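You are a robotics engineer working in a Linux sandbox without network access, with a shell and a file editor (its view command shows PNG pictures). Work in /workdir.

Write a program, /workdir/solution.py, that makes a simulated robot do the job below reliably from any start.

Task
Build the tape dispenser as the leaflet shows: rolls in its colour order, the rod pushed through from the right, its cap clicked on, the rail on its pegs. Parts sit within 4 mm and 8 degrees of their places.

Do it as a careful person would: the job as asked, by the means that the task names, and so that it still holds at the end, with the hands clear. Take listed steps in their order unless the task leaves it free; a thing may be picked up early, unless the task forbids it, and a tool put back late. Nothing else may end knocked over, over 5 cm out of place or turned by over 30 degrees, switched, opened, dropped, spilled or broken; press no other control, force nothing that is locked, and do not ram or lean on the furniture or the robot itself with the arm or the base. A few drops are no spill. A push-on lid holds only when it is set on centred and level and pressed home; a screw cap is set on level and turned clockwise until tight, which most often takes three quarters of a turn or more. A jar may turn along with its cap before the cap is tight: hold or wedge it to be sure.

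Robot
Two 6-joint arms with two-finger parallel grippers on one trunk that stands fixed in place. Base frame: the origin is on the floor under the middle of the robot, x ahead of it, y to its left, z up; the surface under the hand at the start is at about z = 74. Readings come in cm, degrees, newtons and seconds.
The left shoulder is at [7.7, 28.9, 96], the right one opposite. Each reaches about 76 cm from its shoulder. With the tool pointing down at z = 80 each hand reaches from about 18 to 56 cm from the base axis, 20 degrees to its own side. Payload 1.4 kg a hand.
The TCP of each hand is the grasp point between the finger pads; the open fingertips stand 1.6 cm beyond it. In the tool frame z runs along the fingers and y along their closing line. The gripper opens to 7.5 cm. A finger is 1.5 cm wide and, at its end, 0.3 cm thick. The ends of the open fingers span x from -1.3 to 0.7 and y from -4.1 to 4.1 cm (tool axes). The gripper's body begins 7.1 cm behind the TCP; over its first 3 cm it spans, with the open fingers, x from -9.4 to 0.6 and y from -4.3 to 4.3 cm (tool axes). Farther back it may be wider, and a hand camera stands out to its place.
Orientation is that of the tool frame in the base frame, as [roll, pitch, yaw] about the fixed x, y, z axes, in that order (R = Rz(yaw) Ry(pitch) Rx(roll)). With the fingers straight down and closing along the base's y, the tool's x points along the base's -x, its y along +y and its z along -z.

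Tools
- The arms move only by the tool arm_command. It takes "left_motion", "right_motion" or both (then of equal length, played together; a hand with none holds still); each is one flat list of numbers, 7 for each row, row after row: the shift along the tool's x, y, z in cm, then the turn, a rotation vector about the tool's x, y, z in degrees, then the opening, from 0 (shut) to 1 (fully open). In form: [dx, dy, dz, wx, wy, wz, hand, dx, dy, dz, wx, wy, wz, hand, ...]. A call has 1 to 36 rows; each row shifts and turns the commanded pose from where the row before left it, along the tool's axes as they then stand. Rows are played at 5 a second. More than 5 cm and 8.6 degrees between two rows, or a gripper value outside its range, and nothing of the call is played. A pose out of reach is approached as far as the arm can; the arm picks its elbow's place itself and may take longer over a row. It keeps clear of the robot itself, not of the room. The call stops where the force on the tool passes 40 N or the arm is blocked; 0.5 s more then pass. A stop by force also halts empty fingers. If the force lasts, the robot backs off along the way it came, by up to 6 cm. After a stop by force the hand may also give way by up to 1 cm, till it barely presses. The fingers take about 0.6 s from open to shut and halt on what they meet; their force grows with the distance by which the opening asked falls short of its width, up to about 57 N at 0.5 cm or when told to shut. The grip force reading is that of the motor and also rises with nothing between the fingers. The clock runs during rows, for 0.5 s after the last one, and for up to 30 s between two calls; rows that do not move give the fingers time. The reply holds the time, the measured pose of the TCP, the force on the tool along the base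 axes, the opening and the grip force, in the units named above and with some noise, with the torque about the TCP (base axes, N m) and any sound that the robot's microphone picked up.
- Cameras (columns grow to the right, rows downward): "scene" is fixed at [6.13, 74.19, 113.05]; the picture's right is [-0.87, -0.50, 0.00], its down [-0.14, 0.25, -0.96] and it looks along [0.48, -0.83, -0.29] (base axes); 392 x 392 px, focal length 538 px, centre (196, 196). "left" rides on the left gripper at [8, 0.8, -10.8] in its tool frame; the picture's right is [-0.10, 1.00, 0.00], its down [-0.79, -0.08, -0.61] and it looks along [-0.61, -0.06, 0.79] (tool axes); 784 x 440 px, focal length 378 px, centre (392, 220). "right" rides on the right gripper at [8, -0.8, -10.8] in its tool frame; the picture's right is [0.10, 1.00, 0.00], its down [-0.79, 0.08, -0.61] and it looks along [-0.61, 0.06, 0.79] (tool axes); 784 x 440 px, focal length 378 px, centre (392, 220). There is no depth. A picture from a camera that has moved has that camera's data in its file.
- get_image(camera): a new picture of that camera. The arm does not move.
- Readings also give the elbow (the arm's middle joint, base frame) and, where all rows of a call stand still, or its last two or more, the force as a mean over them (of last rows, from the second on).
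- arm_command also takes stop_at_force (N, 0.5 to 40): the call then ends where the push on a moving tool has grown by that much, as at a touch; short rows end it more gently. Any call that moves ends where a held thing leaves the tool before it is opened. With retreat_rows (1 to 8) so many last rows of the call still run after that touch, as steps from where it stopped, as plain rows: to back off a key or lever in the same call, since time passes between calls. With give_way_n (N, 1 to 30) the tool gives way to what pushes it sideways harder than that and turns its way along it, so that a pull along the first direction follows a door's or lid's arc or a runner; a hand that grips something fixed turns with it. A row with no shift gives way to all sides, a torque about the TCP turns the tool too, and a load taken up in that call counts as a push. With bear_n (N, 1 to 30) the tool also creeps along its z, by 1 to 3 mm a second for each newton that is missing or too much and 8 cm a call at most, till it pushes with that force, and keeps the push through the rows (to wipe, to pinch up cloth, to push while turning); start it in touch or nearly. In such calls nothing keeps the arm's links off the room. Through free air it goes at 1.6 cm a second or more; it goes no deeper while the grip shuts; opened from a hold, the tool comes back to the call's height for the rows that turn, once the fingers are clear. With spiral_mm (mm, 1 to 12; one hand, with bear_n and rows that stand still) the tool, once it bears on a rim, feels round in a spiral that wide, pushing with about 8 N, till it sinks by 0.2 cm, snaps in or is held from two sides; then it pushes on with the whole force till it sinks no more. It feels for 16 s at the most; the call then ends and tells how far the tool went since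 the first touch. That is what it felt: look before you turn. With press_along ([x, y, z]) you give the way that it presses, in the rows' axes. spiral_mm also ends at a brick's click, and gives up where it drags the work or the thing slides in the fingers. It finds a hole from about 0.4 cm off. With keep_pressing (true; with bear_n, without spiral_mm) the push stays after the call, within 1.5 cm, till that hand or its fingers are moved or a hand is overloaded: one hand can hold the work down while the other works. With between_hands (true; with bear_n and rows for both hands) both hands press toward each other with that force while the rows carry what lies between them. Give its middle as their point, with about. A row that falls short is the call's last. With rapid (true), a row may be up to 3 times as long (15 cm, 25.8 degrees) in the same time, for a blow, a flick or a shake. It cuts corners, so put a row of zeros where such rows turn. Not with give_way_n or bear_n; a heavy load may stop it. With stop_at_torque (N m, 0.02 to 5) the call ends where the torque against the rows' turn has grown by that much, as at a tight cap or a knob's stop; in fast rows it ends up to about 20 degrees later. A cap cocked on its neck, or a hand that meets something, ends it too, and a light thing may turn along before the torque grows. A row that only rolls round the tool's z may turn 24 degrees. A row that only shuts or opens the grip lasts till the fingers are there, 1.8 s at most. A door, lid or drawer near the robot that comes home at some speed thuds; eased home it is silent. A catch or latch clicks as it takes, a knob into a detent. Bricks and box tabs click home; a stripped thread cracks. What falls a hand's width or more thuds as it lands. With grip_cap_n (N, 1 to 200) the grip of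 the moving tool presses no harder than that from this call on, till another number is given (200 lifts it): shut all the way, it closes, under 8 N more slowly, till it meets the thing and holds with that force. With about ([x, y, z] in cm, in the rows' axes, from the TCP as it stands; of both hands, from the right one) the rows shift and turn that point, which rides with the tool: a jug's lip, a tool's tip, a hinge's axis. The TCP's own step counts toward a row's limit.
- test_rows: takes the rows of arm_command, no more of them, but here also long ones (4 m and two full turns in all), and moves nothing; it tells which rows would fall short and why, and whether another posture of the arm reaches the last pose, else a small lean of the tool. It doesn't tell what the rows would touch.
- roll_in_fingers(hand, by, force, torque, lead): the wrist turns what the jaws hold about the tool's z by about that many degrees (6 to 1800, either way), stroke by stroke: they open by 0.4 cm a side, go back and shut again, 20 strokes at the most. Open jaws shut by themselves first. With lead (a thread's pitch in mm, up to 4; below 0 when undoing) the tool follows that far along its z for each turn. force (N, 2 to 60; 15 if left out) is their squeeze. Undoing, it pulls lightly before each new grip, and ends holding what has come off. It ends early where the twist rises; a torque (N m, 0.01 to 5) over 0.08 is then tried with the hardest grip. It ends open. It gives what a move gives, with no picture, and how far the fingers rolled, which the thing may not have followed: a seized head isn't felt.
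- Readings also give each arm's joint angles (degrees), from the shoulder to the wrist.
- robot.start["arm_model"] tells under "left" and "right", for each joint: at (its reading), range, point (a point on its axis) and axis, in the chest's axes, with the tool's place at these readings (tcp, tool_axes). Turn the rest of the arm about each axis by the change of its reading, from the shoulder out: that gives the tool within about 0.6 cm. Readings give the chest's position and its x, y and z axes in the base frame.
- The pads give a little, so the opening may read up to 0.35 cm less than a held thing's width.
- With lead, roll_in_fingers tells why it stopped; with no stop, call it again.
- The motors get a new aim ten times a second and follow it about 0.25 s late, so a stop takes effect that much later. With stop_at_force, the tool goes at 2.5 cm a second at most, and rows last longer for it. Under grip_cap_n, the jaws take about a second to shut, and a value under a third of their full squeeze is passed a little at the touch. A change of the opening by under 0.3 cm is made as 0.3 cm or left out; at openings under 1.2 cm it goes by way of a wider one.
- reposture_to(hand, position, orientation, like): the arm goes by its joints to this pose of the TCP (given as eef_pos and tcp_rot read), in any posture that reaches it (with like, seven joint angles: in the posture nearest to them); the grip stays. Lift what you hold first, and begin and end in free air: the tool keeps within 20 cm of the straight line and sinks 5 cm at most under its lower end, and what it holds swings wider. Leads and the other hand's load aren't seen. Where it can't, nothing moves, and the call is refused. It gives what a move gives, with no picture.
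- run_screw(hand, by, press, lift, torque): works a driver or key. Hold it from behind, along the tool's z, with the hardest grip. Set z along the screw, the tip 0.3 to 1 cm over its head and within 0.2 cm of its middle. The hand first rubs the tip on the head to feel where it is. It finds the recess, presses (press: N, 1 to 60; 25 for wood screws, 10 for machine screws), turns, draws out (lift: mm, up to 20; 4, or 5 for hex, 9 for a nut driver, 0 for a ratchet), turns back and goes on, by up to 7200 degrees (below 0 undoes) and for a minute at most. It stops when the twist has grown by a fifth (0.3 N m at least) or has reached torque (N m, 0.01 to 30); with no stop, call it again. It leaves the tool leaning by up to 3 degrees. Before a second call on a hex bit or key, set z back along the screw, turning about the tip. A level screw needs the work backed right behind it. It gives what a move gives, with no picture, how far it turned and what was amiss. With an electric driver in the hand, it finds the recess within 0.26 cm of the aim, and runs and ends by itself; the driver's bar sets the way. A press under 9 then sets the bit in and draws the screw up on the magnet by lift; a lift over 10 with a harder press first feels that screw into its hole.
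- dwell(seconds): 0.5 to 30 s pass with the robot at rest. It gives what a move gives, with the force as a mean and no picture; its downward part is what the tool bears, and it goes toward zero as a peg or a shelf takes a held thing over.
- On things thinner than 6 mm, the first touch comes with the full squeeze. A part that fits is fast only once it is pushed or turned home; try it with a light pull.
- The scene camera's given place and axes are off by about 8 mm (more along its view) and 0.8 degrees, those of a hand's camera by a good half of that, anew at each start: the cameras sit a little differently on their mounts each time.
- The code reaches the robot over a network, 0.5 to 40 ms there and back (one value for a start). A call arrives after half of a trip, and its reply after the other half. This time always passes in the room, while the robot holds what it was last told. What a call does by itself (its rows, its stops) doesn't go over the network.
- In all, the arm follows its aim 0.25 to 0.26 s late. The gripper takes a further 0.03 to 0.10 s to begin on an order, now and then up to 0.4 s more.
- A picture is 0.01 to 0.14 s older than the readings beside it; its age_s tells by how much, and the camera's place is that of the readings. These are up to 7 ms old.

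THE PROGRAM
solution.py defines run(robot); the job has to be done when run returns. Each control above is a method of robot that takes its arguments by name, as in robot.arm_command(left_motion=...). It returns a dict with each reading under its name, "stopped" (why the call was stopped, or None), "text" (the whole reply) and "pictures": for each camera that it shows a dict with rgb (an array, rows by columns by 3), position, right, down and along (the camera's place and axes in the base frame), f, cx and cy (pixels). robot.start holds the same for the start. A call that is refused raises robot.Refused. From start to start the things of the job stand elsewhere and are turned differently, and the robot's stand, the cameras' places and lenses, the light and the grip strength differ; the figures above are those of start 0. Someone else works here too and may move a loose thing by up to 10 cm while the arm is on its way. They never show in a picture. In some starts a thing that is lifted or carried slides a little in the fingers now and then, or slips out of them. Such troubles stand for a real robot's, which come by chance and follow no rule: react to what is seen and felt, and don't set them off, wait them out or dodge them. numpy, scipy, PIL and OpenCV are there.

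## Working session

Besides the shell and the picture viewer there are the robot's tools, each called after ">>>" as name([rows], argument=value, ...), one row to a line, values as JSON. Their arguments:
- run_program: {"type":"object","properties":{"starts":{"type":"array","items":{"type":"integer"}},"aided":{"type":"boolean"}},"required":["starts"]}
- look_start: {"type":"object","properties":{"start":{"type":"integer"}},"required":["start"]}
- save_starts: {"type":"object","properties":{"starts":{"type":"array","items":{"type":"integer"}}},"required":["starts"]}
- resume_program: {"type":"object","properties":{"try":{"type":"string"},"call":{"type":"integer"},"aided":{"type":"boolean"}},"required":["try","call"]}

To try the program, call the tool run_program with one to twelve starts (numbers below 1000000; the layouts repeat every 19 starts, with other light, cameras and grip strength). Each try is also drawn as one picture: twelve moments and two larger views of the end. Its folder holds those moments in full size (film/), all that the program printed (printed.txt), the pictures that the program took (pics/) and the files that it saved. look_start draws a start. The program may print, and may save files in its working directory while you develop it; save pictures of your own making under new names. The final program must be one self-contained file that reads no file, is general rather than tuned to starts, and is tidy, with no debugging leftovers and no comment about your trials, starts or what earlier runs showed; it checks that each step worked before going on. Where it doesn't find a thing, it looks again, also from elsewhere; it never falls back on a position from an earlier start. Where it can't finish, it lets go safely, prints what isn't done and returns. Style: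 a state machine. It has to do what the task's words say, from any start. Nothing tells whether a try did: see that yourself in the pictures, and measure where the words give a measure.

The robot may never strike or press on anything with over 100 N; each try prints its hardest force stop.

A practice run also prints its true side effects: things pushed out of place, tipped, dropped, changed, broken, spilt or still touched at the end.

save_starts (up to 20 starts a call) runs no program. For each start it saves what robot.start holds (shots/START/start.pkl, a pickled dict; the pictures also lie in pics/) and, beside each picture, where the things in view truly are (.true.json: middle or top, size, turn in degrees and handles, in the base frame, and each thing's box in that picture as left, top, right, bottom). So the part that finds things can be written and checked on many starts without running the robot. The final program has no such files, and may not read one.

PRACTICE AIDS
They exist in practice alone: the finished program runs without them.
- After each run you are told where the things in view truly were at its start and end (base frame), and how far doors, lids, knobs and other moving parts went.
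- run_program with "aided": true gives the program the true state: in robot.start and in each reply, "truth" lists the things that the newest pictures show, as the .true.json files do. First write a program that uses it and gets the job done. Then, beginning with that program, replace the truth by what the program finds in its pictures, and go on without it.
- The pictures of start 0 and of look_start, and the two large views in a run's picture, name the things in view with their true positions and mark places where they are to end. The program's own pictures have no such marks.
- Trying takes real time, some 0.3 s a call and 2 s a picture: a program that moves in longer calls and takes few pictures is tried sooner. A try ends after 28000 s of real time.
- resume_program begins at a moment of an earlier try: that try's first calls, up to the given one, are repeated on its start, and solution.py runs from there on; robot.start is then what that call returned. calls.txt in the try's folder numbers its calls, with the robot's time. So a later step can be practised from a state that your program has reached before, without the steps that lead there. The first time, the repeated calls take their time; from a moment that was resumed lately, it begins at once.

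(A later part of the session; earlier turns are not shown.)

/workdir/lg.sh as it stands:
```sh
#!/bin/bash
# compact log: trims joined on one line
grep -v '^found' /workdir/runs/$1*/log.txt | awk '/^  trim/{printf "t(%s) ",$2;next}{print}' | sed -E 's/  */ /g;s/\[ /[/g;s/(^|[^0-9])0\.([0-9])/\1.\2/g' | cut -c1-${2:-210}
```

```bash
cd /workdir && cat src/h_scene.py src/i_hands.py
```

```text
# ---------------------------------------------------------------- the scene

LEAFLET = Solid([(x + 0.25 * z, y, z) for x in (19.5, 32) for y in (-32, 30) for z in (-1, 29)])
BESIDE = [Solid(box((-17, 32), (side * 47, side * 75), (-1, 6))) for side in (1, -1)]
TRUNK = [Solid(box((-20, 13), (-45, 45), (60, 89))), Solid(box((-20, 10), (-45, 45), (89, 105)))]


def lowest(bodies):
    return min(apply(T, solid.points)[:, 2].min() for solid, T in bodies)


def highest(bodies):
    return max(apply(T, solid.points)[:, 2].max() for solid, T in bodies)


class Scene:
    """Both arms and what is known of the things round them."""

    def __init__(self, robot):
        self.left, self.right = self.arms = Arm(robot, "left"), Arm(robot, "right")
        self.racks = []
        self.base = Part("base", BASE, BASE_RESTS, guises=[spin(Z, 180)])
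        self.rolls = [Part(colour + " roll", roll_shape(colour), ROLL_RESTS, [spin(Z, 180)], rack=(2.4, 2.8, 1.3))
                      for colour in ROLL_COLOURS]
        self.rod = Part("rod", ROD, ROD_RESTS, rack=(1.0, 8.0, 1.4))
        self.cap = Part("cap", CAP, CAP_RESTS, guises=[spin(Z, a) for a in (90, 180, 270)], rack=(1.3, 1.3, 0.7))
        self.dividers = [Part("divider", DIVIDER, DIVIDER_RESTS, [spin(Z, 180)], rack=(3.2, 0.9, 1.1)) for _ in SLOTS]
        self.rail = Part("rail", RAIL, RAIL_RESTS, [spin(Z, 180)])
        for part in (*self.rolls, self.rod, self.cap):
            part.round = True
        self.parts = [self.base, *self.rolls, self.rod, self.cap, *self.dividers, self.rail]

    def other(self, arm):
        return self.right if arm is self.left else self.left

    def bodies(self, without=(), racks=True):
        """The solids of all parts whose place is known, and of the racks."""
        return [body for part in self.parts if part.pose is not None and part not in without
                for body in part.shape.at(part.pose)] + self.racks * racks

    def room(self, arm, q, width=None, load=None, alone=False, enough=2.0):
        """The clearance of an arm in a posture, with its load or with a given (part, hold)."""
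        part, hold = load or (arm.load, arm.hold)
        *hand, forearm = arm.solids(q, width)
        hand += part.shape.at(arm.cal.pose(q, arm.slack) @ hold) if part else []
        fixed = [(solid, np.eye(4)) for solid in (LEAFLET, *BESIDE)]
        least = clearance(hand + [forearm], self.bodies([part]) + fixed, min(lowest(hand), enough))
        if not alone:
            least = clearance(hand + [forearm], self.other(arm).solids(), least + 2) - 2
        return clearance(hand, [(solid, arm.cal.robot) for solid in TRUNK], least + 1.5) - 1.5

    def height(self, arm, q):
        """How far the fingers or their load are over the mat."""
        tool = arm.cal.pose(q, arm.slack)
        return lowest(finger_solids(tool, arm.width) + (arm.load.shape.at(tool @ arm.hold) if arm.load else []))

    def passable(self, arm, route, width):
        """Whether the swings from posture to posture keep clear, and high except near their two ends."""
        ends = [(arm.kin.forward(q)[:3, 3], self.room(arm, q, width), self.height(arm, q)) for q in (route[0], route[-1])]
        for a, b in zip(route, route[1:]):
            far, angle = apart(arm.kin.forward(a), arm.kin.forward(b))
            for s in np.linspace(0, 1, int(far / 1.5 + angle / 6) + 3)[1:]:
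                q, need, high = a + s * (b - a), 1.5, 9.5
                for tip, room, height in ends:
                    away = arm.kin.forward(q)[:3, 3] - tip
                    need = min(need, room - 0.25 + 0.15 * np.linalg.norm(away))
                    high = min(high, height - 2.5 + np.linalg.norm(away[:2]))
                if self.height(arm, q) < high or self.room(arm, q, width, enough=need + 0.1) < need:
                    return False
        return True

    def nearest(self, arm, pose):
        """A posture in free air at this pose, or as near to it as the arm reaches."""
        easy = apply(arm.cal.robot, (31, 26 * arm.side, 93))
        for s in np.linspace(0, 1, 11):
            q = arm.joints(frame(pose[:3, :3], pose[:3, 3] + s * (easy - pose[:3, 3])))
            if q is not None and self.room(arm, q) > 1.5:
                return q
        return None

    def travel(self, arm, goal, opening=None):
        """Swings an arm to a posture, over whatever is in the way."""
        if goal is None:
            raise Trouble("a pose is out of reach")
        width = max(arm.width, opening or 0)
        here, there = arm.pose, arm.cal.pose(goal, arm.slack)
        routes = [[]]
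        for height in (10.5, 14, 18):
            up, over = (self.nearest(arm, shift(z=max(height - self.height(arm, q), 0)) @ T)
                        for q, T in ((arm.q, here), (goal, there)))
            routes += [[up], [over], [up, over]]
        routes += [[up, self.nearest(arm, self.parked(arm)), over]]
        for route in routes:
            if all(q is not None for q in route) and self.passable(arm, [arm.q, *route, goal], width):
                stopped = arm.swing(*route, goal, opening=opening)
                if stopped:
                    raise Trouble("the %s arm was stopped on its way: %s" % (arm.hand, stopped))
                return
        raise Trouble("the %s arm has no clear way" % arm.hand)

    def parked(self, arm):
        return arm.cal.robot @ shift(27, 36 * arm.side, 96) @ tool_axes(-30 * arm.side)

    def park(self, arm):
        q = self.nearest(arm, self.parked(arm))
        if q is None or np.abs(q - arm.q).max() > 5:
            self.travel(arm, q)

    def watch(self, arm, target, yaw, pitch, distance):
        """Brings a camera to where it has a point of the base in the clear part of its picture."""
        axes = (self.base.pose @ tool_axes(yaw, pitch))[:3, :3]
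        eye = apply(self.base.pose, target) - distance * axes @ arm.mount[:3, :3] @ unit(np.array([0, -0.3, 1]))
        self.travel(arm, self.nearest(arm, frame(axes, eye - axes @ arm.mount[:3, 3])), 0)

    def spot(self, x, y, yaw=0.0):
        """A pose on the mat, given by its place before the robot."""
        return flat(*apply(self.left.cal.robot, (x, y, 0))[:2], yaw)

    def look(self, arm, free=True):
        view = arm.look(free)
        view.fingers += self.other(arm).solids()
        KEEP.append(dict(jpg=cv2.imencode('.png', view.raw.astype(np.uint8))[1], f=view.f, pose=view.pose, fixed=view.fixed, tool=view.tool, width=arm.width, hand=arm.hand, parts=[p.pose for p in self.parts]))  #dev
        note('look', len(KEEP) - 1, arm.hand, view.fixed, arm.cal.rest[:3], arm.reply['time'])  #dev
        return view

    def fit(self, part, expected, spread, views, pivot=(0, 0, 0)):
        spread = np.array(spread) * [1, 1, 1, 1, not part.round, 1]
        riders = [rider for rider in self.parts if rider.seat is not None and part is self.base]
        others = self.bodies([part, *riders]) + [body for rider in riders for body in rider.shape.at(expected @ rider.seat)]
        return Fit(part.shape, expected, spread, views, others, pivot)

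    def book(self, part, pose):
        part.pose = pose
        if part.seat is not None:
            part.seat = inverse(self.base.pose) @ pose

    def set_base(self, pose):
        self.base.pose = pose
        for part in self.parts:
            if part.seat is not None:
                part.pose = None if pose is None else pose @ part.seat

    def best_guise(self, part, guess, spread, views):
        return max((self.fit(part, guess @ guise, spread, views) for guise in part.guises),
                   key=lambda fit: (fit.support - 0.6) * fit.count if fit.support > 0.6 else fit.support - 0.6)

    def lost(self):
        return [part for part in self.parts if part.pose is None and part.seat is None]

    def search(self, views):
        """Finds in these pictures the parts whose place is not known; each find explains what it hides."""
        fresh = []
        for threshold in (0.75, 0.62, 0.55, 0.5):
            for shape in dict.fromkeys(part.shape for part in self.lost()):
                fresh += self.search_shape(shape, views, threshold)
                self.set_base(self.base.pose)
        for part in fresh:
            part.pose = self.fit(part, part.pose, np.array(part.spread) / 2, views).pose
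        self.set_base(self.base.pose)

    def search_shape(self, shape, views, threshold):
        missing = [part for part in self.lost() if part.shape is shape]
        found, finds, part = [], [], missing[0]
        for unusual, (rest, yaws, spread) in enumerate(part.rests):
            for guess in candidates(views, shape, rest, yaws, (2 if unusual else 3) * len(missing) + 1, self.bodies(racks=False)):
                fit = self.best_guise(part, guess, spread, views)
                found += [(fit.support - 0.08 * bool(unusual), fit.pose, spread)] * (fit.count > 50)
        for support, pose, spread in sorted(found, key=lambda item: -item[0]):
            if missing and support > threshold and clearance(shape.at(pose), self.bodies(racks=False), 0) > -0.2:
                finds.append(missing.pop())
                finds[-1].pose, finds[-1].spread = pose, spread
                note("found", part.name, pose[:3, 3], round(yaw_of(pose), 1), support, threshold)  #dev
        return finds


# ---------------------------------------------------------------- handling parts

Grasp = collections.namedtuple("Grasp", "cost arm tool width opening")


def pinch(point, bite, yaw, pitch, roll=0.0):
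    """The tool's pose with the middle of its pads, so far behind the fingertips, at a point."""
    return shift(*point) @ spin(Y, -roll) @ tool_axes(yaw, pitch) @ shift(0.48 * bite, 0, bite - 1.6)


class Hands(Scene):
    """Taking, carrying and setting down."""

    def effort(self, grasp, pose):
        q = grasp.arm.joints(pose @ grasp.tool)
        high = grasp.arm.joints(shift(z=4) @ pose @ grasp.tool)
        return np.inf if q is None or high is None else grasp.arm.strain(q) + grasp.arm.strain(high)

    def fits_round(self, grasp, pose):
        """Whether the open hand has room round a part that lies at this pose."""
        q = grasp.arm.joints(pose @ grasp.tool)
        return self.room(grasp.arm, q, grasp.opening, alone=True, enough=0.5) > 0.08

    def choose(self, part, grasps, goals):
        """The easiest grasp that serves where the part lies and at all the goals."""
        for arm in self.arms:
            if arm.load is part:
                return arm.grasp
        later = [grasp.cost + sum(self.effort(grasp, goal) for goal in goals) for grasp in grasps]
        options = [(cost + self.effort(grasp, part.pose @ twin), grasp, part.pose @ twin)
                   for cost, grasp in zip(later, grasps) if cost < np.inf for twin in part.twins]
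        for cost, grasp, pose in sorted(options, key=lambda option: option[0]):
            if cost < np.inf and self.fits_round(grasp, pose):
                part.pose = pose
                note("chose", part.name, grasp.arm.hand, cost, grasp.cost)  #dev
                return grasp
        raise Trouble("no hand can take the %s as it lies" % part.name)

    def relocate(self, part, views):
        """Corrects the pose of a part that is about where it was thought to be."""
        if part.seat is not None:
            self.track_base(views)
        fit = self.fit(part, part.pose, part.spread, views)
        note("relocate", part.name, difference(part.pose, fit.pose) * [1, 1, 1, 57, 57, 57], fit.support, fit.count)  #dev
        if fit.support < 0.5:
            raise Trouble("the %s is not where it was" % part.name)
        if part is self.base:
            self.set_base(fit.pose)
        self.book(part, fit.pose)

    def track_base(self, views):
        """Follows the base and the lean of its dividers, as far as these pictures show them."""
        fits = [self.fit(self.base, self.base.pose, (0.15, 0.15, 0, 0, 0, 0.7), views)]
        if fits[0].support < 0.75:
            fits = [max(fits[0], self.fit(self.base, self.base.pose, self.base.spread, views), key=lambda fit: fit.support)]
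        note("track", difference(self.base.pose, fits[0].pose)[[0, 1, 5]] * [1, 1, 57], fits[0].support, fits[0].count)  #dev
        if fits[0].count > 25 and fits[0].support > 0.6:
            self.set_base(fits[0].pose)
        for part in self.dividers:
            if part.seat is not None:
                fits.append(self.fit(part, self.base.pose @ part.place, LEAN, views, HINGE))
                if fits[-1].count > 25 and fits[-1].support > 0.6:
                    self.book(part, fits[-1].pose)
        LOG[-1] += " " + " ".join("%.1f/%.2f" % (np.degrees(rotvec(f.pose[:3, :3])[0]), f.support) for f in fits[1:])  #dev
        if sum(fit.count * (fit.support - 0.5) for fit in fits) < 0:
            raise Trouble("the base is not where it was")

    def seize(self, part, grasp, force):
        """Closes a hand on a part, from above and after a last look at it."""
        arm = grasp.arm
        rise = shift(z=highest(part.shape.at(part.pose)) + 1.5 - lowest(finger_solids(part.pose @ grasp.tool, 0)))
        for _ in range(3):
            self.travel(arm, arm.joints(rise @ part.pose @ grasp.tool), grasp.opening)
            self.relocate(part, [self.look(arm)])
            if apart(arm.pose, rise @ part.pose @ grasp.tool)[0] < 2:
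                break
        tool = part.pose @ grasp.tool
        arm.arrive(rise @ tool)
        arm.line(tool, free=False)
        note("at grasp", difference(tool, arm.pose) * [1, 1, 1, 57, 57, 57])  #dev
        if apart(tool, arm.pose)[0] > 0.5:
            arm.line(rise @ tool)
            raise Trouble("the fingers did not get round the %s" % part.name)
        miss = difference(np.eye(4), inverse(tool) @ arm.pose) * [1, 0, 1, 0, 1, 0]
        arm.grip(0, force)
        arm.load, arm.hold, arm.grasp = part, inverse(grasp.tool @ nudge(np.eye(4), miss)), grasp
        note("gripped", arm.width, arm.squeeze, difference(tool, arm.pose) * [1, 1, 1, 57, 57, 57])  #dev
        self.check_grip(arm)
        arm.lag.doubt(0.5)
        return tool

    def take(self, part, grasp, force, lift):
        arm = grasp.arm
        if arm.load is part:
            return
        if not self.other(arm).load:
            self.park(self.other(arm))
        tool = self.seize(part, grasp, force)
        arm.reach(shift(z=lift) @ tool, 0.5)
        note("lifted", arm.width, difference(shift(z=lift) @ tool, arm.pose) * [1, 1, 1, 57, 57, 57], arm.reply[arm.hand + "_wrist_force"])  #dev
        self.check_grip(arm)

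    def holds(self, arm):
        return -0.55 < arm.width - arm.grasp.width < 0.35

    def check_grip(self, arm):
        self.book(arm.load, arm.pose @ arm.hold)
        if not self.holds(arm):
            raise Trouble("the %s is not in the fingers" % arm.load.name)

    def let_go(self, arm, rise, opening=None):
        """Opens the fingers a little and draws the hand up."""
        self.book(arm.load, arm.pose @ arm.hold)
        arm.play([arm.q + arm.lag.at(0)])
        arm.grip(opening or arm.grasp.opening)
        arm.lag.doubt(0.5)
        arm.load = None
        arm.line(shift(z=rise) @ arm.pose)

    def sight_load(self, arm, views):
        """Corrects how the load sits in the fingers."""
        axes = arm.hold[:3, :3].T ** 2
        spread = np.r_[axes @ (0.35, 0.12, 0.35), axes @ (2, 5, 2)]
        fit = self.fit(arm.load, arm.pose @ arm.hold, spread, views, inverse(arm.hold)[:3, 3])
        note("hold", difference(arm.pose @ arm.hold, fit.pose) * [1, 1, 1, 57, 57, 57], fit.support, fit.count, fit.error)  #dev
        if fit.support < 0.5:
            raise Trouble("the %s does not show in the fingers" % arm.load.name)
        arm.hold, arm.load.pose = inverse(arm.pose) @ fit.pose, fit.pose

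    def poise(self, arm, goal, points, tolerance, way=-1.5 * Z, watcher=None):
        """Brings the load by eye to a pose, asked for anew after each look, until these points of it are right."""
        def miss():
            return np.abs((apply(inverse(goal()) @ arm.pose @ arm.hold, points) - points) / tolerance).max()

        for attempt in range(6):
            self.check_grip(arm)
            views = [self.look(arm)] + ([self.look(watcher)] if watcher else [])
            self.sight_load(arm, views)
            self.track_base(views)
            note("poise", (apply(inverse(goal()) @ arm.pose @ arm.hold, points) - points).ravel())  #dev
            if attempt and miss() < 1 + 0.15 * attempt:
                return
            for _ in range(4):
                arm.arrive(goal() @ inverse(arm.hold), way)
                note("  trim", miss(), 0)  #dev
                if miss() < 0.9:
                    break
        raise Trouble("the %s cannot be held steady over its place" % arm.load.name)

    def guide(self, arm, seats, speed):
        """Leads the load through poses on the base."""
        poses = [arm.pose] + [self.base.pose @ seat @ inverse(arm.hold) for seat in seats]
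        stopped = arm.follow(arm.through(poses[:1] + [T for a, b in zip(poses, poses[1:]) for T in between(a, b, speed)]), free=False)
        miss = difference(self.base.pose @ seats[-1], arm.pose @ arm.hold)
        note("guided", miss * [1, 1, 1, 57, 57, 57], stopped)  #dev
        return miss[:3]

    def check_seat(self, part, seat, views, spread, pivot=(0, 0, 0)):
        """Looks whether a part sits in its place on the base, and books it as built in."""
        self.track_base(views)
        fit = self.fit(part, self.base.pose @ seat, spread, views, pivot)
        far, angle = apart(self.base.pose @ seat, fit.pose)
        note("seated", part.name, difference(self.base.pose @ seat, fit.pose) * [1, 1, 1, 57, 57, 57], fit.support, fit.count)  #dev
        if fit.support < 0.5 or far > 0.45 or angle > 8:
            part.seat = None
            raise Trouble("the %s does not sit in its place" % part.name)
        part.pose, part.seat, part.place = fit.pose, inverse(self.base.pose) @ fit.pose, seat

    def carriage(self, part, grasp, goal):
        """The lowest clear way of a part to a goal on the mat, as a list of its poses."""
        arm, way = grasp.arm, goal[:3, 3] - part.pose[:3, 3]
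        short = wrap(yaw_of(goal @ inverse(part.pose)))
        for height, angle in itertools.product((2.2, 3.2, 4.8, 6.4, 9.2), (short, short - np.copysign(360, short))):
            steps = np.r_[0, eased(int(max(np.linalg.norm(way) / 1.2, abs(angle) / 4)) + 3)]
            poses = [nudge(part.pose, np.r_[s * way + height * Z, np.radians(s * angle) * Z]) for s in steps]
            path = [arm.joints(pose @ grasp.tool) for pose in poses]
            if all(q is not None for q in path) and np.abs(np.diff(path, axis=0)).max() < 15 and all(
                    self.room(arm, q, grasp.width, (part, inverse(grasp.tool)), True, 1.4) > 1.3 for q in path[::2]):
                return poses
        return None

    def free_spots(self, part, xs, ys, yaws, gap):
        rest = part.rests[0][0]
        poses = [self.spot(x, y, yaw) @ rest for x, y, yaw in itertools.product(xs, ys, yaws)]
        others = self.bodies([part]) + [(LEAFLET, np.eye(4))]
        return [pose for pose in poses if (np.abs(apply(pose, part.shape.points)[:, :2]) < BOARD + 0.5).all()
                and clearance(part.shape.at(pose)[:1], others, gap) >= gap]

    def convey(self, part, grasps, goals, force):
        """Carries a part to the cheapest (cost, pose) goal, or to a stop from where another grasp gets there."""
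        def efforts(pose):
            return np.array([grasp.cost / 2 + self.effort(grasp, pose) for grasp in grasps])

        def stops():
            onward = np.min([cost for cost, _ in ends], axis=0)
            for pose in self.free_spots(part, range(28, 46, 3), range(-10, 20, 4), range(0, 360, 30), 1.2):
                there = efforts(pose)
                yield there + (there + onward).min() + 0.03 * apart(pose, goals[0][1])[0], pose

        here, ends = efforts(part.pose), [(cost + efforts(pose), pose) for cost, pose in goals]
        for targets in (ends, stops()):
            options = [(cost, grasp, pose) for costs, pose in targets for cost, grasp in zip(here + costs, grasps) if cost < np.inf]
            for cost, grasp, goal in sorted(options, key=lambda option: option[0])[:25]:
                poses = self.fits_round(grasp, part.pose) and self.carriage(part, grasp, goal)
                if poses:
                    note("convey", part.name, grasp.arm.hand, cost, grasp.cost, grasp.width, goal[:3, 3], yaw_of(goal), poses[0][2, 3])  #dev
                    return self.carry(part, grasp, poses, goal, force)
        raise Trouble("there is no way to carry the %s" % part.name)

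    def carry(self, part, grasp, poses, goal, force):
        arm, unloaded = grasp.arm, grasp.arm.lag.at(0)
        self.take(part, grasp, force, poses[0][2, 3] - part.pose[2, 3])
        arm.follow(arm.through([pose @ grasp.tool for pose in poses]))
        self.check_grip(arm)
        arm.reach(poses[-1] @ grasp.tool, 0.4)
        arm.line(goal @ grasp.tool, free=False)
        arm.lag.bias = unloaded
        note("down", difference(goal @ grasp.tool, arm.pose) * [1, 1, 1, 57, 57, 57])  #dev
        self.let_go(arm, 4)
        part.pose = goal
        self.relocate(part, [self.look(arm)])
```

```bash
cd /workdir && cat xdev.py; ls runs | tail -12; ./lg.sh 036_start0 200 | grep -v '^ vice' | sed -n '/thread_rod/,$p' | head -90
```

```text
import pickle,traceback,glob,copy
class Proxy:
    def __init__(s,robot): s.r=robot;s.n=0;s.start=robot.start;s.Refused=robot.Refused;s.time=robot.start['time']
    def __getattr__(s,k):
        f=getattr(s.r,k)
        def g(**kw):
            s.n+=1;out=f(**kw);s.time=out.get('time',s.time);return out
        return g
CK=[]
def tru(J,tag):
    a=getattr(J,'right',J);R=a.robot
    if 'truth' not in a.reply: return
    t=R.get_image(camera='left')['truth']+R.get_image(camera='right')['truth']
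    get=lambda n:sorted({tuple(x['centre']):x for x in t if x['name']==n}.values(),key=lambda x:x['centre'][1])
    if not get('dispenser base'): return
    b=get('dispenser base')[0];B=inverse(flat(*b['centre'][:2],wrap(b['yaw']+90,180),74.88))
    rel=lambda x,ref:'(%.1f %.1f %.1f/%s)'%(*(apply(B,x['centre'])-ref),x.get('tilt'))
    out=[rel(d,(AXIS_X,SLOTS[np.abs(SLOTS-apply(B,d['centre'])[1]).argmin()],AXIS_Z)) for d in get('divider')]
    for n,S in(('dispenser rod',ROD_SEAT),('end cap',CAP_SEAT),('front rail',RAIL_SEAT)):
        out+=[n.split()[-1]+rel(x,S[:3,3]) for x in get(n) if np.abs(apply(B,x['centre'])-S[:3,3])[[0,2]].max()<4]
    out+=['rolls']+['%.1f'%min(apply(B,d['centre'])[1]-CRADLES,key=abs) for d in get('washi tape')]
    note('TRUE',tag,b['centre'][:2],b['yaw'],*out)
def checkpoint(J,state):
    P=J.left.robot
    arms=[dict(cal={k:getattr(a.cal,k) for k in('value','cov','anchor','rest')},lag=dict(a.lag.__dict__),f={k:getattr(a,k) for k in('q','slack','mount','aim','opening','hold','width')},load=a.load and J.parts.index(a.load),grasp=a.grasp and a.grasp._replace(arm=None)._asdict()) for a in J.arms]
    job={k:v for k,v in J.__dict__.items() if isinstance(v,(int,float,bool,str,tuple,type(None),collections.Counter)) and k!='arms'}
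    CK.append(copy.deepcopy(dict(n=P.n,time=P.time,state=state,arms=arms,job=job,parts=[(p.pose,p.spread,p.seat,p.place) for p in J.parts],racks=[(s.points,T) for s,T in J.racks],start={k:v for k,v in J.start.items() if k not in('pictures','truth')})))
    note('==',state,'call',P.n,'t',P.time)
def restore(P):
    now=P.start
    import base64
    c=pickle.loads(base64.b64decode(CKPT))
    assert abs(c['time']-now['time'])<3,(c['time'],now['time'])
    P.start=c['start'];P.n=c['n'];J=Job(P);J.__dict__.update(c['job']);J.lookouts=[]
    for a,d in zip(J.arms,c['arms']):
        a.cal.__dict__.update(d['cal']);a.lag.__dict__.update(d['lag']);a.__dict__.update(d['f']);a.read(now)
        a.load=None if d['load'] is None else J.parts[d['load']];a.grasp=d['grasp'] and Grasp(**d['grasp'])._replace(arm=a)
    for p,d in zip(J.parts,c['parts']): p.pose,p.spread,p.seat,p.place=(*d,None)[:4]
    for p in J.dividers:
        if p.seat is not None: p.place=shift(AXIS_X,SLOTS[np.abs(SLOTS-p.seat[1,3]).argmin()],AXIS_Z)
    J.racks=[(Solid(p),T) for p,T in c['racks']]
    return J,c['state']
def run(robot):
    P=Proxy(robot)
    try:
        J,state=restore(P) if robot.start['time']>0.5 else (Job(P),'get_bearings')
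        if 'experiment' in globals(): experiment(J,state)
        else: J.run(J.next_state() if state=='end' else state)
        checkpoint(J,'end')
    except Exception: print(traceback.format_exc()[-500:])
    open('log.txt','w').write('\n'.join(LOG))
    for n,o in(('keep',KEEP),('trace',TRACE),('ck',CK)): pickle.dump(o,open(n+'.pkl','wb'))
028_start11
029_start11
030_start11
031_start11
032_start11
033_start11
034_start11
035_start11
036_start0
036_start17
036_start2
036_start7
== thread_rod call 250 t 489.40
chose rod right .75 .50
look 64 right True [.01 .07 .19] 497.10
relocate rod [.01 -.02 .01 .02 0. -.04] 1.00 88
at grasp [.02 -.03 .03 -.31 -.15 -.2 ]
gripped 2.27 56.70 [-.05 -.01 -.11 -.21 .16 -.24]
lifted 2.27 [.05 -.04 -.03 -.1 -.06 -.05] [5.5, .0, -2.2]
look 65 right True [-.1 -0. -.02] 510.60
look 66 left True [-.06 .06 -.02] 514.50
hold [-.08 .16 -.08 -.95 .01 .42] .87 126 [.02 .08 .1 2.05 0. .24]
track [.01 -.01 .15] 1.00 105 -.4/.94 1.7/.79 .0/.00 2.5/.84 .0/.00 5.9/.87
poise [-.27 -.73 .81 -.29 -.73 1.04]
t(1.09) t(1.44) t(.67) look 67 right True [-.05 -.06 -.02] 521.80
look 68 left True [-.08 -.13 -.06] 514.50
hold [.01 .01 -.03 -.13 0. -.05] .95 127 [.02 .08 .1 1.87 0. .22]
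track [0. -0. -.04] 1.00 103 -.5/.95 6.6/.93 .0/.00 6.2/.99 .0/.00 5.9/.85
poise [.03 -.01 -.04 -.01 -.01 .01]
== push_rod call 266 t 521.80
look 69 left True [-.04 .02 .06] 528.10
track [-.01 -.13 -.2 ] .93 89 -.4/.94 2.9/.48 4.7/.90 2.7/.91 3.0/.99 3.9/.88
braced [-.04 -.15 -.16 .2 -.03 -.09]
TRUE 8 [31.7, .5] -90.00 (-.0 .6 .0/9) (-.0 .2 .0/4) (-.0 .0 .0/0) (-.0 -.2 .0/5) (-.1 -.3 .0/5) (-.2 .0 .0/0) rod(.1 -18.1 .0/90) cap(3.1 7.2 -3.8/89) rail(1.5 25.3 -2.5/0) rolls .4 .0 -.2 -.2 .2
TRUE 17 [31.7, .5] -90.00 (-.0 .6 .1/10) (-.0 .3 .0/5) (-.0 .0 .0/1) (-.0 -.2 .0/4) (-.1 -.3 .0/5) (-.2 .0 .0/0) rod(-.0 -17.7 .1/90) cap(3.1 7.2 -3.8/89) rail(1.5 25.3 -2.5/0) rolls .5 .1 -.2 -.2 .2
TRUE 26 [31.7, .4] -90.00 (.1 .7 .3/10) (-.0 .4 .2/7) (-.0 .3 .0/5) (-.0 .1 .0/0) (-.1 -.2 .0/4) (-.1 .0 .0/0) rod(-.0 -12.0 .1/89) cap(3.1 7.3 -3.8/89) rail(1.5 25.4 -2.5/0) rolls .5 .3 .2 -.1 .3
TRUE 35 [31.7, .3] -90.00 (.1 .7 .3/10) (.1 .4 .3/7) (.1 .3 .3/5) (-.0 .5 .0/9) (-.1 .3 .0/5) (-.1 .0 .0/0) rod(-.0 -8.4 .2/89) cap(3.1 7.4 -3.8/89) rail(1.5 25.5 -2.5/0) rolls .5 .4 .3 .4 .2
pressed 41 steps 20.1 N short 5.73 False
TRUE end [31.7, .3] -90.00 (.1 .7 .4/11) (.1 .4 .3/7) (.1 .3 .4/5) (-.0 .5 .1/9) (-.1 .3 .0/5) (-.1 .0 .0/0) rod(.1 -8.3 .2/89) cap(3.1 7.4 -3.8/89) rail(1.5 25.5 -2.5/0) rolls .5 .4 .3 .5 .3
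look 70 left True [-.06 .04 .03] 589.50
look 71 right True [-.13 -.08 -.05] 588.10
track [.05 -0. -.01] .77 93 .6/.88 2.0/.76 .6/.74 -7.3/1.00 -2.9/.65 -4.4/1.00
TRUE relaxed [31.7, .3] -90.00 (.1 .7 .4/10) (.1 .3 .4/5) (-.0 .3 .5/4) (-.0 .5 .2/8) (-.1 .3 .0/5) (-.1 .0 .0/0) rod(.1 -8.4 .2/88) cap(3.1 7.4 -3.8/89) rail(1.5 25.5 -2.5/0) rolls .5 .3 .3 .4 .3
rod at [-.12 -8.37 -.37 -1.09 .25 .03]
== home_rod call 335 t 589.50
look 72 right True [-.05 .01 .04] 596.40
track [-.09 .18 .19] 1.00 95 -.4/.90 -.4/.55 2.4/.00 -2.4/.74 -1.6/.99 .0/.00
relocate rod [.11 -.04 -.04 .05 0. .18] .53 109
at grasp [-.06 -.02 .09 -.12 -.34 .5 ]
gripped 2.16 34.30 [-.13 -.07 -.04 -.31 -.28 .47]
braced [.27 -.17 .06 -.03 -.23 .07]
TRUE 8 [31.7, .3] -90.00 (.1 .6 .0/8) (.1 .2 .2/4) (.1 .1 .6/2) (-.0 .4 .0/7) (-.1 .3 .0/5) (-.1 .0 .0/0) rod(.1 -8.4 -.2/84) cap(3.1 7.4 -3.8/89) rail(1.5 25.5 -2.5/0) rolls .4 .1 .2 .4 .3
TRUE 17 [31.7, .4] -89.00 (.1 .5 .1/9) (.1 .3 .4/5) (.1 .1 .8/1) (.0 .4 .1/9) (-.0 .1 .0/5) (.0 -.1 .0/0) rod(.0 -8.3 -.1/83) cap(3.4 7.2 -3.8/89) rail(1.9 25.4 -2.5/0) rolls .4 .1 .1 .4 .1
pressed 23 steps 20.1 N short 6.89 False
TRUE end [31.7, .5] -89.00 (.1 .6 .8/12) (.2 .6 1.6/7) (.3 .4 2.3/2) (.0 .6 .4/11) (-.0 .3 .1/7) (.0 .0 .0/2) rod(.1 -7.7 .7/77) cap(3.4 7.1 -3.8/89) rail(1.9 25.4 -2.5/0) rolls .6 .5 .4 .5 .2
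STOP stopped in row 3 (right hand): the held thing left the tool; the commanded pose is now the measured one time: 637.7
left_eef_pos: [33.1, 11.69, 77.68]
left_tcp_rot: [-134.6, .9, -179.4]
left_wrist_force: [.2, -.4, -1.1]
left_ft_torque: [.07, .01, .0]
left_gripper_width: .0
left_grip_force: 43.5
l
look 73 left True [-0. .03 .06] 639.00
look 74 right True [-.07 -.12 .01] 637.70
track [.13 -.08 .05] .84 163 -.2/.86 .4/.30 1.7/.37 -2.8/.96 -6.4/.90 -4.5/1.00
TROUBLE home_rod the rod is not in the fingers
== recover call 382 t 639.00
== survey call 385 t 645.80
look 75 left True [.04 -.03 .05] 656.90
look 76 left True [-.05 -.02 .05] 662.20
look 77 left True [-.11 -.01 -.03] 666.10
look 78 left True [-.06 .03 -.02] 670.60
look 79 right True [.1 -.03 .01] 678.00
look 80 right True [-.05 -.01 -.02] 683.30
look 81 right True [-.09 -0. .01] 686.80
look 82 right True [-.05 .04 -.03] 691.30
relocate base [-0. -.06 0. 0. 0. .29] .98 750
relocate cap [0. -0. .02 0. 0. .21] .93 241
relocate rail [-.01 -.06 0. 0. 0. -.02] .99 402
Counter()
== home_rod call 405 t 695.00
look 83 right True [-.05 -.04 .05] 699.80
track [-.02 .23 -.05] 1.00 110 2.0/.00 .7/.07 4.7/.00 -1.9/.39 -3.1/1.00 -.2/.91
relocate rod [.07 -.05 -.03 .03 -.01 .14] .05 88
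TROUBLE home_rod the rod is not where it was
== recover call 407 t 699.80
== survey call 408 t 701.10
look 84 left True [.03 -.02 .04] 708.20
look 85 left True [-.05 -.01 .01] 713.50
look 86 left True [-.11 .01 -.03] 717.40
look 87 left True [-.06 .03 -.04] 721.90
look 88 right True [.11 -0. .02] 729.40
look 89 right True [-.04 -.01 -.06] 734.70
look 90 right True [-.09 -0. -.01] 738.10
look 91 right True [-.08 .02 -.02] 742.60
relocate base [.02 -.23 0. 0. 0. .03] .98 739
relocate cap [-.01 -.01 .01 0. 0. .06] .93 255
relocate rail [0. -0. 0. 0. 0. -.01] .99 404
Counter()
== home_rod call 427 t 746.30
look 92 right True [-.05 -.02 .05] 751.00
```

```bash
cd /workdir && ./lg.sh 036_start7 200 | grep -v '^ vice' | sed -n '/== push_rod/,/== home_rod/p' | head -20; echo ------; ./lg.sh 036_start17 200 | sed -n '/== thread_rod/,/== home_rod/p' | awk '!/^ vice/ || (++n%3==0)' | head -50
```

```text
== push_rod call 265 t 522.70
look 67 left True [.04 .15 -.02] 530.30
track [-.01 .08 .06] .94 34 2.9/.90 -4.6/.93 4.1/.49 4.3/.86 3.6/.97 3.1/1.00
braced [.14 -.12 -.16 .42 .2 .16]
TRUE 8 [31.2, .6] -90.00 (-.0 .6 .0/9) (-.0 .3 .0/4) (.1 .0 .0/0) (-.0 -.2 .0/5) (.1 -.2 .0/5) (-.0 .2 .0/5) rod(-.1 -18.2 -.1/90) rolls .5 .1 -.2 -.2 .3
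TRUE 17 [31.2, .6] -90.00 (-.0 .6 .1/9) (-.0 .3 .0/5) (.1 .1 .0/1) (-.0 -.2 .0/4) (.1 -.2 .0/5) (.1 .2 .0/5) rod(-.1 -16.6 .0/90) rolls .5 .1 -.1 -.2 .3
TRUE 26 [31.2, .5] -90.00 (-.0 .7 .3/10) (.1 .4 .2/6) (.2 .3 .2/6) (-.0 .1 .0/0) (.1 .1 .0/0) (.1 .2 .0/5) rod(-.0 -9.5 .1/89) rolls .5 .3 .2 -.0 .3
TRUE 35 [31.2, .5] -90.00 (-.0 .7 .3/10) (.1 .4 .3/6) (.3 .3 .3/7) (-.0 .5 .1/9) (.1 .3 .0/5) (.1 .2 .0/5) rod(-.0 -8.3 .2/89) rolls .5 .3 .3 .5 .3
pressed 41 steps 20.1 N short 6.96 False
TRUE end [31.2, .5] -90.00 (-.0 .7 .3/11) (.1 .4 .3/6) (.3 .3 .4/7) (-.0 .6 .2/10) (.1 .3 .0/6) (.1 .2 .0/5) rod(-.0 -8.3 .2/88) rolls .5 .3 .3 .5 .3
look 68 left True [-.04 .02 -.06] 591.70
look 69 right True [-.04 -.18 -.09] 590.40
track [.12 -.1 -.14] .80 74 -7.5/1.00 -5.2/.89 .9/.34 -4.6/1.00 -3.5/.61 -5.9/.49
TRUE relaxed [31.2, .5] -90.00 (-.1 .7 .4/9) (-.0 .3 .4/5) (.2 .3 .6/5) (-.0 .5 .2/9) (.1 .3 .0/5) (.1 .2 .0/5) rod(-.0 -8.3 .3/87) rolls .5 .3 .3 .5 .3
rod at [-.04 -8.27 -.34 -.93 -.08 .19]
== home_rod call 334 t 591.70
------
== thread_rod call 265 t 509.40
chose rod right 1.00 .50
look 62 right True [.02 .1 .01] 518.20
relocate rod [.01 -.05 .01 .01 -0. -.02] 1.00 89
at grasp [.05 -.01 .13 -.05 -.04 -.01]
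gripped 2.27 53.30 [.05 -0. -.02 .02 -.03 .01]
lifted 2.27 [-.01 .02 -.32 .06 .24 -.03] [-.2, .4, -1.9]
look 63 right True [.07 0. 0. ] 530.30
look 64 left True [-.09 .05 -.13] 534.30
hold [.01 .19 .3 1.57 -0. -.06] .83 176 [.02 .07 .08 1.44 0. .18]
track [.02 -.1 -.44] .99 101 1.0/.64 .0/.00 -2.5/.93 2.3/.85 2.0/.91 -.1/1.00
poise [.07 -.83 1.9 .17 -.82 1.32]
t(.60) look 65 right True [.05 .04 .02] 536.90
look 66 left True [-.07 .02 -.12] 534.30
hold [.01 -0. -.02 -.1 0. -.06] .81 176 [.02 .06 .08 1.38 0. .17]
track [0. .04 0. ] 1.00 103 5.1/.74 .0/.00 -2.4/.96 2.6/.82 2.3/.90 .0/.00
poise [.01 -.02 .08 .05 -.02 .09]
== push_rod call 279 t 536.90
look 67 left True [-.04 .06 -.04] 542.80
track [-.01 .06 .51] 1.00 88 7.0/.66 1.7/.95 -1.8/.89 4.1/.84 4.0/.86 4.0/1.00
braced [.1 -.25 .01 -.36 -.05 -.04]
 vice .0 .1 -18.85 -.03 [-.16 -.09 -.81 -.2 ] [.04 .05 -.21 .07] [.4, -2.8, -1.1] 
 vice 2.3 -.0 -18.76 .03 [-.16 -.09 -.74 -.11] [-.02 .08 -.32 -.1 ] [.4, -3.9, -.8] 
 vice 5.2 -.1 -18.77 .03 [-.06 -.02 -.54 .23] [-0. .1 -.42 -.1 ] [-.2, -4.3, -2.3] 
TRUE 8 [32.1, -.4] -89.00 (-.1 .4 .0/8) (-.1 .2 .0/4) (-.0 -.0 .0/0) (.0 -.3 .0/5) (-.0 -.3 .0/5) (.1 .1 .0/3) rod(-.1 -18.9 -.6/93) cap(-.3 2.4 -3.3/46) rolls .4 -.0 -.2 -.2 .0
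 vice 8.1 -.4 -18.75 .06 [-.16 -.01 -.43 .06] [-.01 .15 -.41 -.1 ] [3.3, -11.5, -.9] 
 vice 11.0 -.7 -18.72 .06 [-.2 -0. -.22 0. ] [.01 .13 -.41 -.1 ] [-2.2, -13.3, -.1] 
 vice 13.8 -1.0 -18.70 .05 [-.28 .02 -.21 -.08] [.02 .12 -.41 .11] [-3.5, -18.7, .9] 
TRUE 17 [32.1, -.4] -89.00 (-.0 .5 .1/9) (-.1 .3 .0/5) (-.0 -.0 .0/0) (.0 -.2 .0/4) (-.0 -.3 .0/5) (.0 -.1 .0/0) rod(-.1 -18.8 -.5/93) cap(-.3 2.4 -3.3/46) rolls .5 .1 -.2 -.2 .0
 vice 16.6 -1.3 -18.67 .07 [-.28 .02 -.2 -.06] [.03 .15 -.51 .1 ] [-.9, -20.5, .7] 
 vice 19.5 -1.6 -18.63 .06 [-.32 .03 -.15 -.04] [0. .18 -.51 0. ] [-.2, -24.1, 2.7] 
pressed 24 steps 20.4 N short 16.07 False
TRUE end [32.1, -.4] -89.00 (-.0 .5 .1/10) (-.1 .3 .0/5) (-.0 .1 .0/1) (.0 -.2 .0/4) (-.0 -.2 .0/5) (.0 -.1 .0/0) rod(-.1 -18.8 -.4/93) cap(-.3 2.4 -3.3/47) rolls .5 .1 -.1 -.2 .0
 vice 14.6 -1.3 -18.62 .07 [.02 .04 -.43 .6 ] [-.03 .14 -.31 -.04] [-.1, -12.5, 1.2] 
 vice 5.8 -.6 -18.69 .10 [.07 .02 -.16 .2 ] [-.02 .07 -.01 -.01] [-2.4, -4.4, -.7] 
look 68 left True [-.13 -.05 0. ] 584.60
look 69 right True [.05 .03 .04] 583.30
track [.02 -.01 .33] .99 164 -.1/.57 -2.2/.73 1.1/.80 4.6/.99 4.8/.97 -5.0/.97
TRUE relaxed [32.1, -.4] -89.00 (-.0 .4 .1/6) (.0 .2 .0/2) (-.0 -.0 .0/0) (.0 -.2 .0/4) (-.0 -.2 .0/5) (.0 -.1 .0/0) rod(.1 -18.9 -.3/92) cap(-.3 3.4 -3.6/80) rolls .3 .1 -.2 -.2 .0
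rod at [.06 -18.87 -.09 -.34 -.39 -.7 ]
== home_rod call 327 t 584.60
```

```bash
cd /workdir && cat kv.py && python3 kv.py 036_start17 2 1 63 64 65 66 && cat src/d_fit.py
```

```text
from dbg import *
import sys,glob
class R: start=pickle.load(open('/workdir/shots/0/start.pkl','rb'))
def keep(run):
    d=glob.glob('/workdir/runs/%s*'%run)[0];return pickle.load(open(d+'/keep.pkl','rb'))
def kview(k):
    v=View(dict(rgb=cv2.imdecode(k['jpg'],1),f=k['f'],cx=392,cy=220,right=[1,0,0],down=[0,1,0],along=[0,0,1],position=[0,0,0]))
    v.stand(k['tool'],inverse(k['tool'])@k['pose'],k['width']);v.fixed=k['fixed'];return v
def scene(k):
    S=Scene(R)
    for p,T in zip(S.parts,k['parts']): p.pose=T
    return S
def draw(k,zoom=1,crop=None,S=None):
    v=kview(k);S=S or scene(k)
    im=cv2.resize(v.raw.astype(np.uint8),None,fx=zoom,fy=zoom,interpolation=cv2.INTER_CUBIC)
    for p in S.parts:
        if p.pose is None: continue
        pts,n,o=p.shape.edges(v,p.pose,S.bodies([p]))
        for q in v.project(apply(p.pose,pts))[::2 if zoom<2 else 1]: cv2.circle(im,(int(round((q[0]*zoom-.5)*16)),int(round((q[1]*zoom-.5)*16))),12,(0,255,0),-1,cv2.LINE_AA,4)
    if crop: im=im[int(crop[1]*zoom):int(crop[3]*zoom),int(crop[0]*zoom):int(crop[2]*zoom)]
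    return Image.fromarray(im)
if __name__=='__main__':
    K=keep(sys.argv[1]);raw='raw' in sys.argv;idx=[int(a) for a in sys.argv[4:] if a!='raw']
    mont([Image.fromarray(kview(K[i]).raw.astype(np.uint8)) if raw else draw(K[i]) for i in idx],'/workdir/v/a.png',int(sys.argv[2]),float(sys.argv[3]),idx)
# ---------------------------------------------------------------- fitting outlines

def along_path(points, spacing):
    """Evenly spaced points of a polyline, with its direction at each."""
    points = np.asarray(points, float)
    steps = np.diff(points, axis=0)
    lengths = np.maximum(np.linalg.norm(steps, axis=1), 1e-9)
    ends = np.cumsum(lengths)
    count = max(int(ends[-1] / spacing), 1)
    at = (np.arange(count) + 0.5) * ends[-1] / count
    i = np.searchsorted(ends, at)
    directions = steps[i] / lengths[i, None]
    return points[i + 1] - directions * (ends[i] - at)[:, None], directions


def closed(points):
    return np.vstack([points, points[:1]])


class Shape:
    """A rigid part: convex bodies, and borders of its faces that show as edges.

    A border is a polyline and its face's normal; the face lies to the left of it. The colour
    is one for all, or one for each outlined body.
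    """

    def __init__(self, colour, bodies, outlined=(), borders=(), spacing=0.3):
        self.colours, self.spacing = (colour,) if isinstance(colour, str) else colour, spacing
        self.solids = [Solid(points) for points in bodies]
        self.outlined = [self.solids[i] for i in outlined]
        self.points = np.vstack([solid.points for solid in self.solids])
        self.borders = np.zeros((0, 4, 3))
        for path, normal in borders:
            points, directions = along_path(path, spacing)
            normals = np.tile(np.asarray(normal, float), (len(points), 1))
            self.borders = np.vstack([self.borders, np.stack([points, directions, np.cross(normals, directions), normals], 1)])

    def at(self, pose):
        return [(solid, pose) for solid in self.solids]

    def edges(self, view, pose, others):
        """Visible edge points in the part's frame, their outward picture normals, and their body (-1 on borders)."""
        eye = apply(inverse(pose), view.pose[:3, 3])
        sight = eye - self.borders[:, 0]
        facing = (sight * self.borders[:, 3]).sum(1) > 0.15 * np.linalg.norm(sight, axis=1)
        rows = [self.borders[facing, :3]]
        for solid in self.outlined:
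            hull = cv2.convexHull(view.project(apply(pose, solid.points)).astype(np.float32), returnPoints=False).ravel()
            points, directions = along_path(closed(solid.points[hull]), self.spacing)
            rows.append(np.stack([points, directions, solid.centre - points], 1))
        points, directions, inward = np.vstack(rows).transpose(1, 0, 2)
        body = np.repeat(np.arange(len(rows)) - 1, [len(row) for row in rows])
        uv, ahead, within = (view.project(apply(pose, points + 0.01 * d)) for d in (0, directions, inward))
        normals = (ahead - uv)[:, ::-1] * [1, -1]
        normals /= np.maximum(np.linalg.norm(normals, axis=1, keepdims=True), 1e-9)
        normals *= -np.sign(((within - uv) * normals).sum(1, keepdims=True))
        keep = view.inside(uv, 6) & (apply(inverse(view.pose) @ pose, points)[:, 2] > 2)
        if "steel" in self.colours:   # its underside mirrors the mat
            keep &= (body != self.colours.index("steel")) | (points * (1, 0, 1) @ pose[2, :3] > -0.2)
        if keep.any():
            world = apply(pose, points[keep])
            keep[keep] = ~view.hidden(world, others) & ~view.hidden(world, self.at(pose), -0.03, fingers=False)
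        return points[keep], normals[keep], body[keep]


def edge_candidates(view, colours, uv, normals, body, reach):
    """Offsets along the normals at which the picture has an edge of that material, and their scores."""
    t = np.arange(-reach - 4, reach + 5)
    line = uv[:, None] + t[:, None] * normals[:, None]
    beside = 1.2 * normals[:, None, ::-1] * [1, -1]
    rgb = sum(sample(view.rgb, line + k * beside) for k in (-1, 0, 1)) / 3
    material = np.choose(body.clip(0, len(colours) - 1)[:, None], [sample(view.map(c), line) for c in colours])
    material = np.maximum(material, 0.25 * sample(view.map("glare"), line))

    def moved(values, *offsets):
        return sum(values[:, 4 + k:len(t) - 4 + k] for k in offsets) / len(offsets)

    slope = np.zeros(rgb.shape[:2])
    slope[:, 1:-1] = np.linalg.norm(rgb[:, 2:] - rgb[:, :-2], axis=2)
    before, here, after = (moved(slope, k) for k in (-1, 0, 1))
    step = np.linalg.norm(moved(rgb, 2, 3) - moved(rgb, -2, -3), axis=2)
    contrast = np.minimum(2 * here, step) / (moved(rgb, 0).mean(2) + 40)
    score = contrast ** 2 / (contrast ** 2 + 0.2 ** 2) * (0.15 + 0.85 * moved(material, -3, -4))
    score *= 1 - 0.5 * (body >= 0)[:, None] * moved(material, 3, 4)
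    score *= (here >= before) & (here > after) & view.inside(line[:, 4:-4], 5)
    return t[4:-4] + 0.5 * (after - before) / np.maximum(2 * here - before - after, 1e-6).clip(np.abs(after - before)), score


class Fit:
    """The pose at which a shape's edges match the pictures best, near an expected pose.

    The spread holds the expected error along (cm) and about (degrees) the shape's own axes through the pivot.
    """

    def __init__(self, shape, expected, spread, views, others=(), pivot=(0, 0, 0)):
        self.shape, self.views, self.others, self.pivot = shape, views, others, np.array(pivot, float)
        self.scale = np.r_[spread[:3], np.radians(spread[3:])]
        self.pose, self.state = expected, np.zeros(6)
        self.support, self.count, self.error = 0.0, 0, np.asarray(spread, float)
        if self.measure(None):
            self.guess()
            self.refine((3, 2))
        if self.measure(6):
            self.refine((2, 1.3, 1))
        if self.measure(4):
            self.refine((1, 0.8, 0.8))
            self.judge()

    def measure(self, reach):
        found = []
        for view in self.views:
            points, normals, body = self.shape.edges(view, self.pose, self.others)
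            if len(points):
                T = inverse(view.pose) @ self.pose
                local = apply(T, points)
                pull = np.c_[normals, -(normals * local[:, :2]).sum(1) / local[:, 2]] * view.f / local[:, 2:] @ T[:3, :3]
                J = np.c_[pull, np.cross(points - self.pivot, pull)] * self.scale
                found.append((view, view.project(apply(self.pose, points)), normals, body, J))
        if sum(len(f[1]) for f in found) < 8:
            return False
        self.J, self.step = np.vstack([f[4] for f in found]), np.zeros(6)
        self.reach = reach or int(np.clip(2.5 * np.percentile(np.linalg.norm(self.J, axis=1), 80), 6, 45))
        candidates = [edge_candidates(f[0], self.shape.colours, *f[1:4], self.reach) for f in found]
        self.offsets, self.scores = (np.vstack(c) for c in zip(*candidates))
        return True

    def guess(self):
        """Random search over the whole spread, narrowing round the best matches."""
        random, few = np.random.default_rng(0), slice(None, None, 1 + len(self.J) // 250)
        J, scores, rows = self.J[few], self.scores[few], np.arange(len(self.J[few]))
        best, width = np.zeros((1, 6)), 1.2
        for blur in (self.reach / 7, self.reach / 12, self.reach / 20, 0):
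            blur = max(blur, 1.2)
            shifts = np.arange(-int(2.5 * blur), int(2.5 * blur) + 1)
            padded = np.pad(scores, ((0, 0), (len(shifts), len(shifts))))
            profile = np.max([np.roll(padded, k, 1) * np.exp(-0.5 * (k / blur) ** 2) for k in shifts], axis=0)
            tried = np.vstack([best, best[random.integers(len(best), size=1500)] + width * random.normal(size=(1500, 6))])
            tried *= self.scale > 0
            columns = np.rint(tried @ J.T + self.reach + len(shifts)).astype(int).clip(0, profile.shape[1] - 1)
            merit = profile[rows, columns].mean(1) - 0.006 * (tried ** 2).sum(1)
            best, width = tried[np.argsort(-merit)[:12]], width / 2.5
        self.step = best[0]

    def matches(self, width):
        misses = self.offsets - (self.J @ self.step)[:, None]
        value = self.scores * np.exp(-0.5 * (misses / width) ** 2)
        rows, best = np.arange(len(value)), value.argmax(1)
        return self.offsets[rows, best], value[rows, best]

    def refine(self, widths):
        for width in widths:
            targets, weights = self.matches(width)
            weighted = self.J.T * weights * 0.5
            self.information = weighted @ self.J + np.eye(6)
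            self.step = np.linalg.solve(self.information, weighted @ targets - self.state)
        move = self.step * self.scale
        self.pose = self.pose @ frame(turn(move[3:]), move[:3] + self.pivot) @ shift(*-self.pivot)
        self.state = self.state + self.step

    def judge(self):
        self.count, self.support = len(self.J), float((self.matches(1.2)[1] > 0.2).mean())
        error = np.sqrt(np.diag(np.linalg.inv(self.information))) * self.scale
        self.error = np.r_[error[:3], np.degrees(error[3:])]
```

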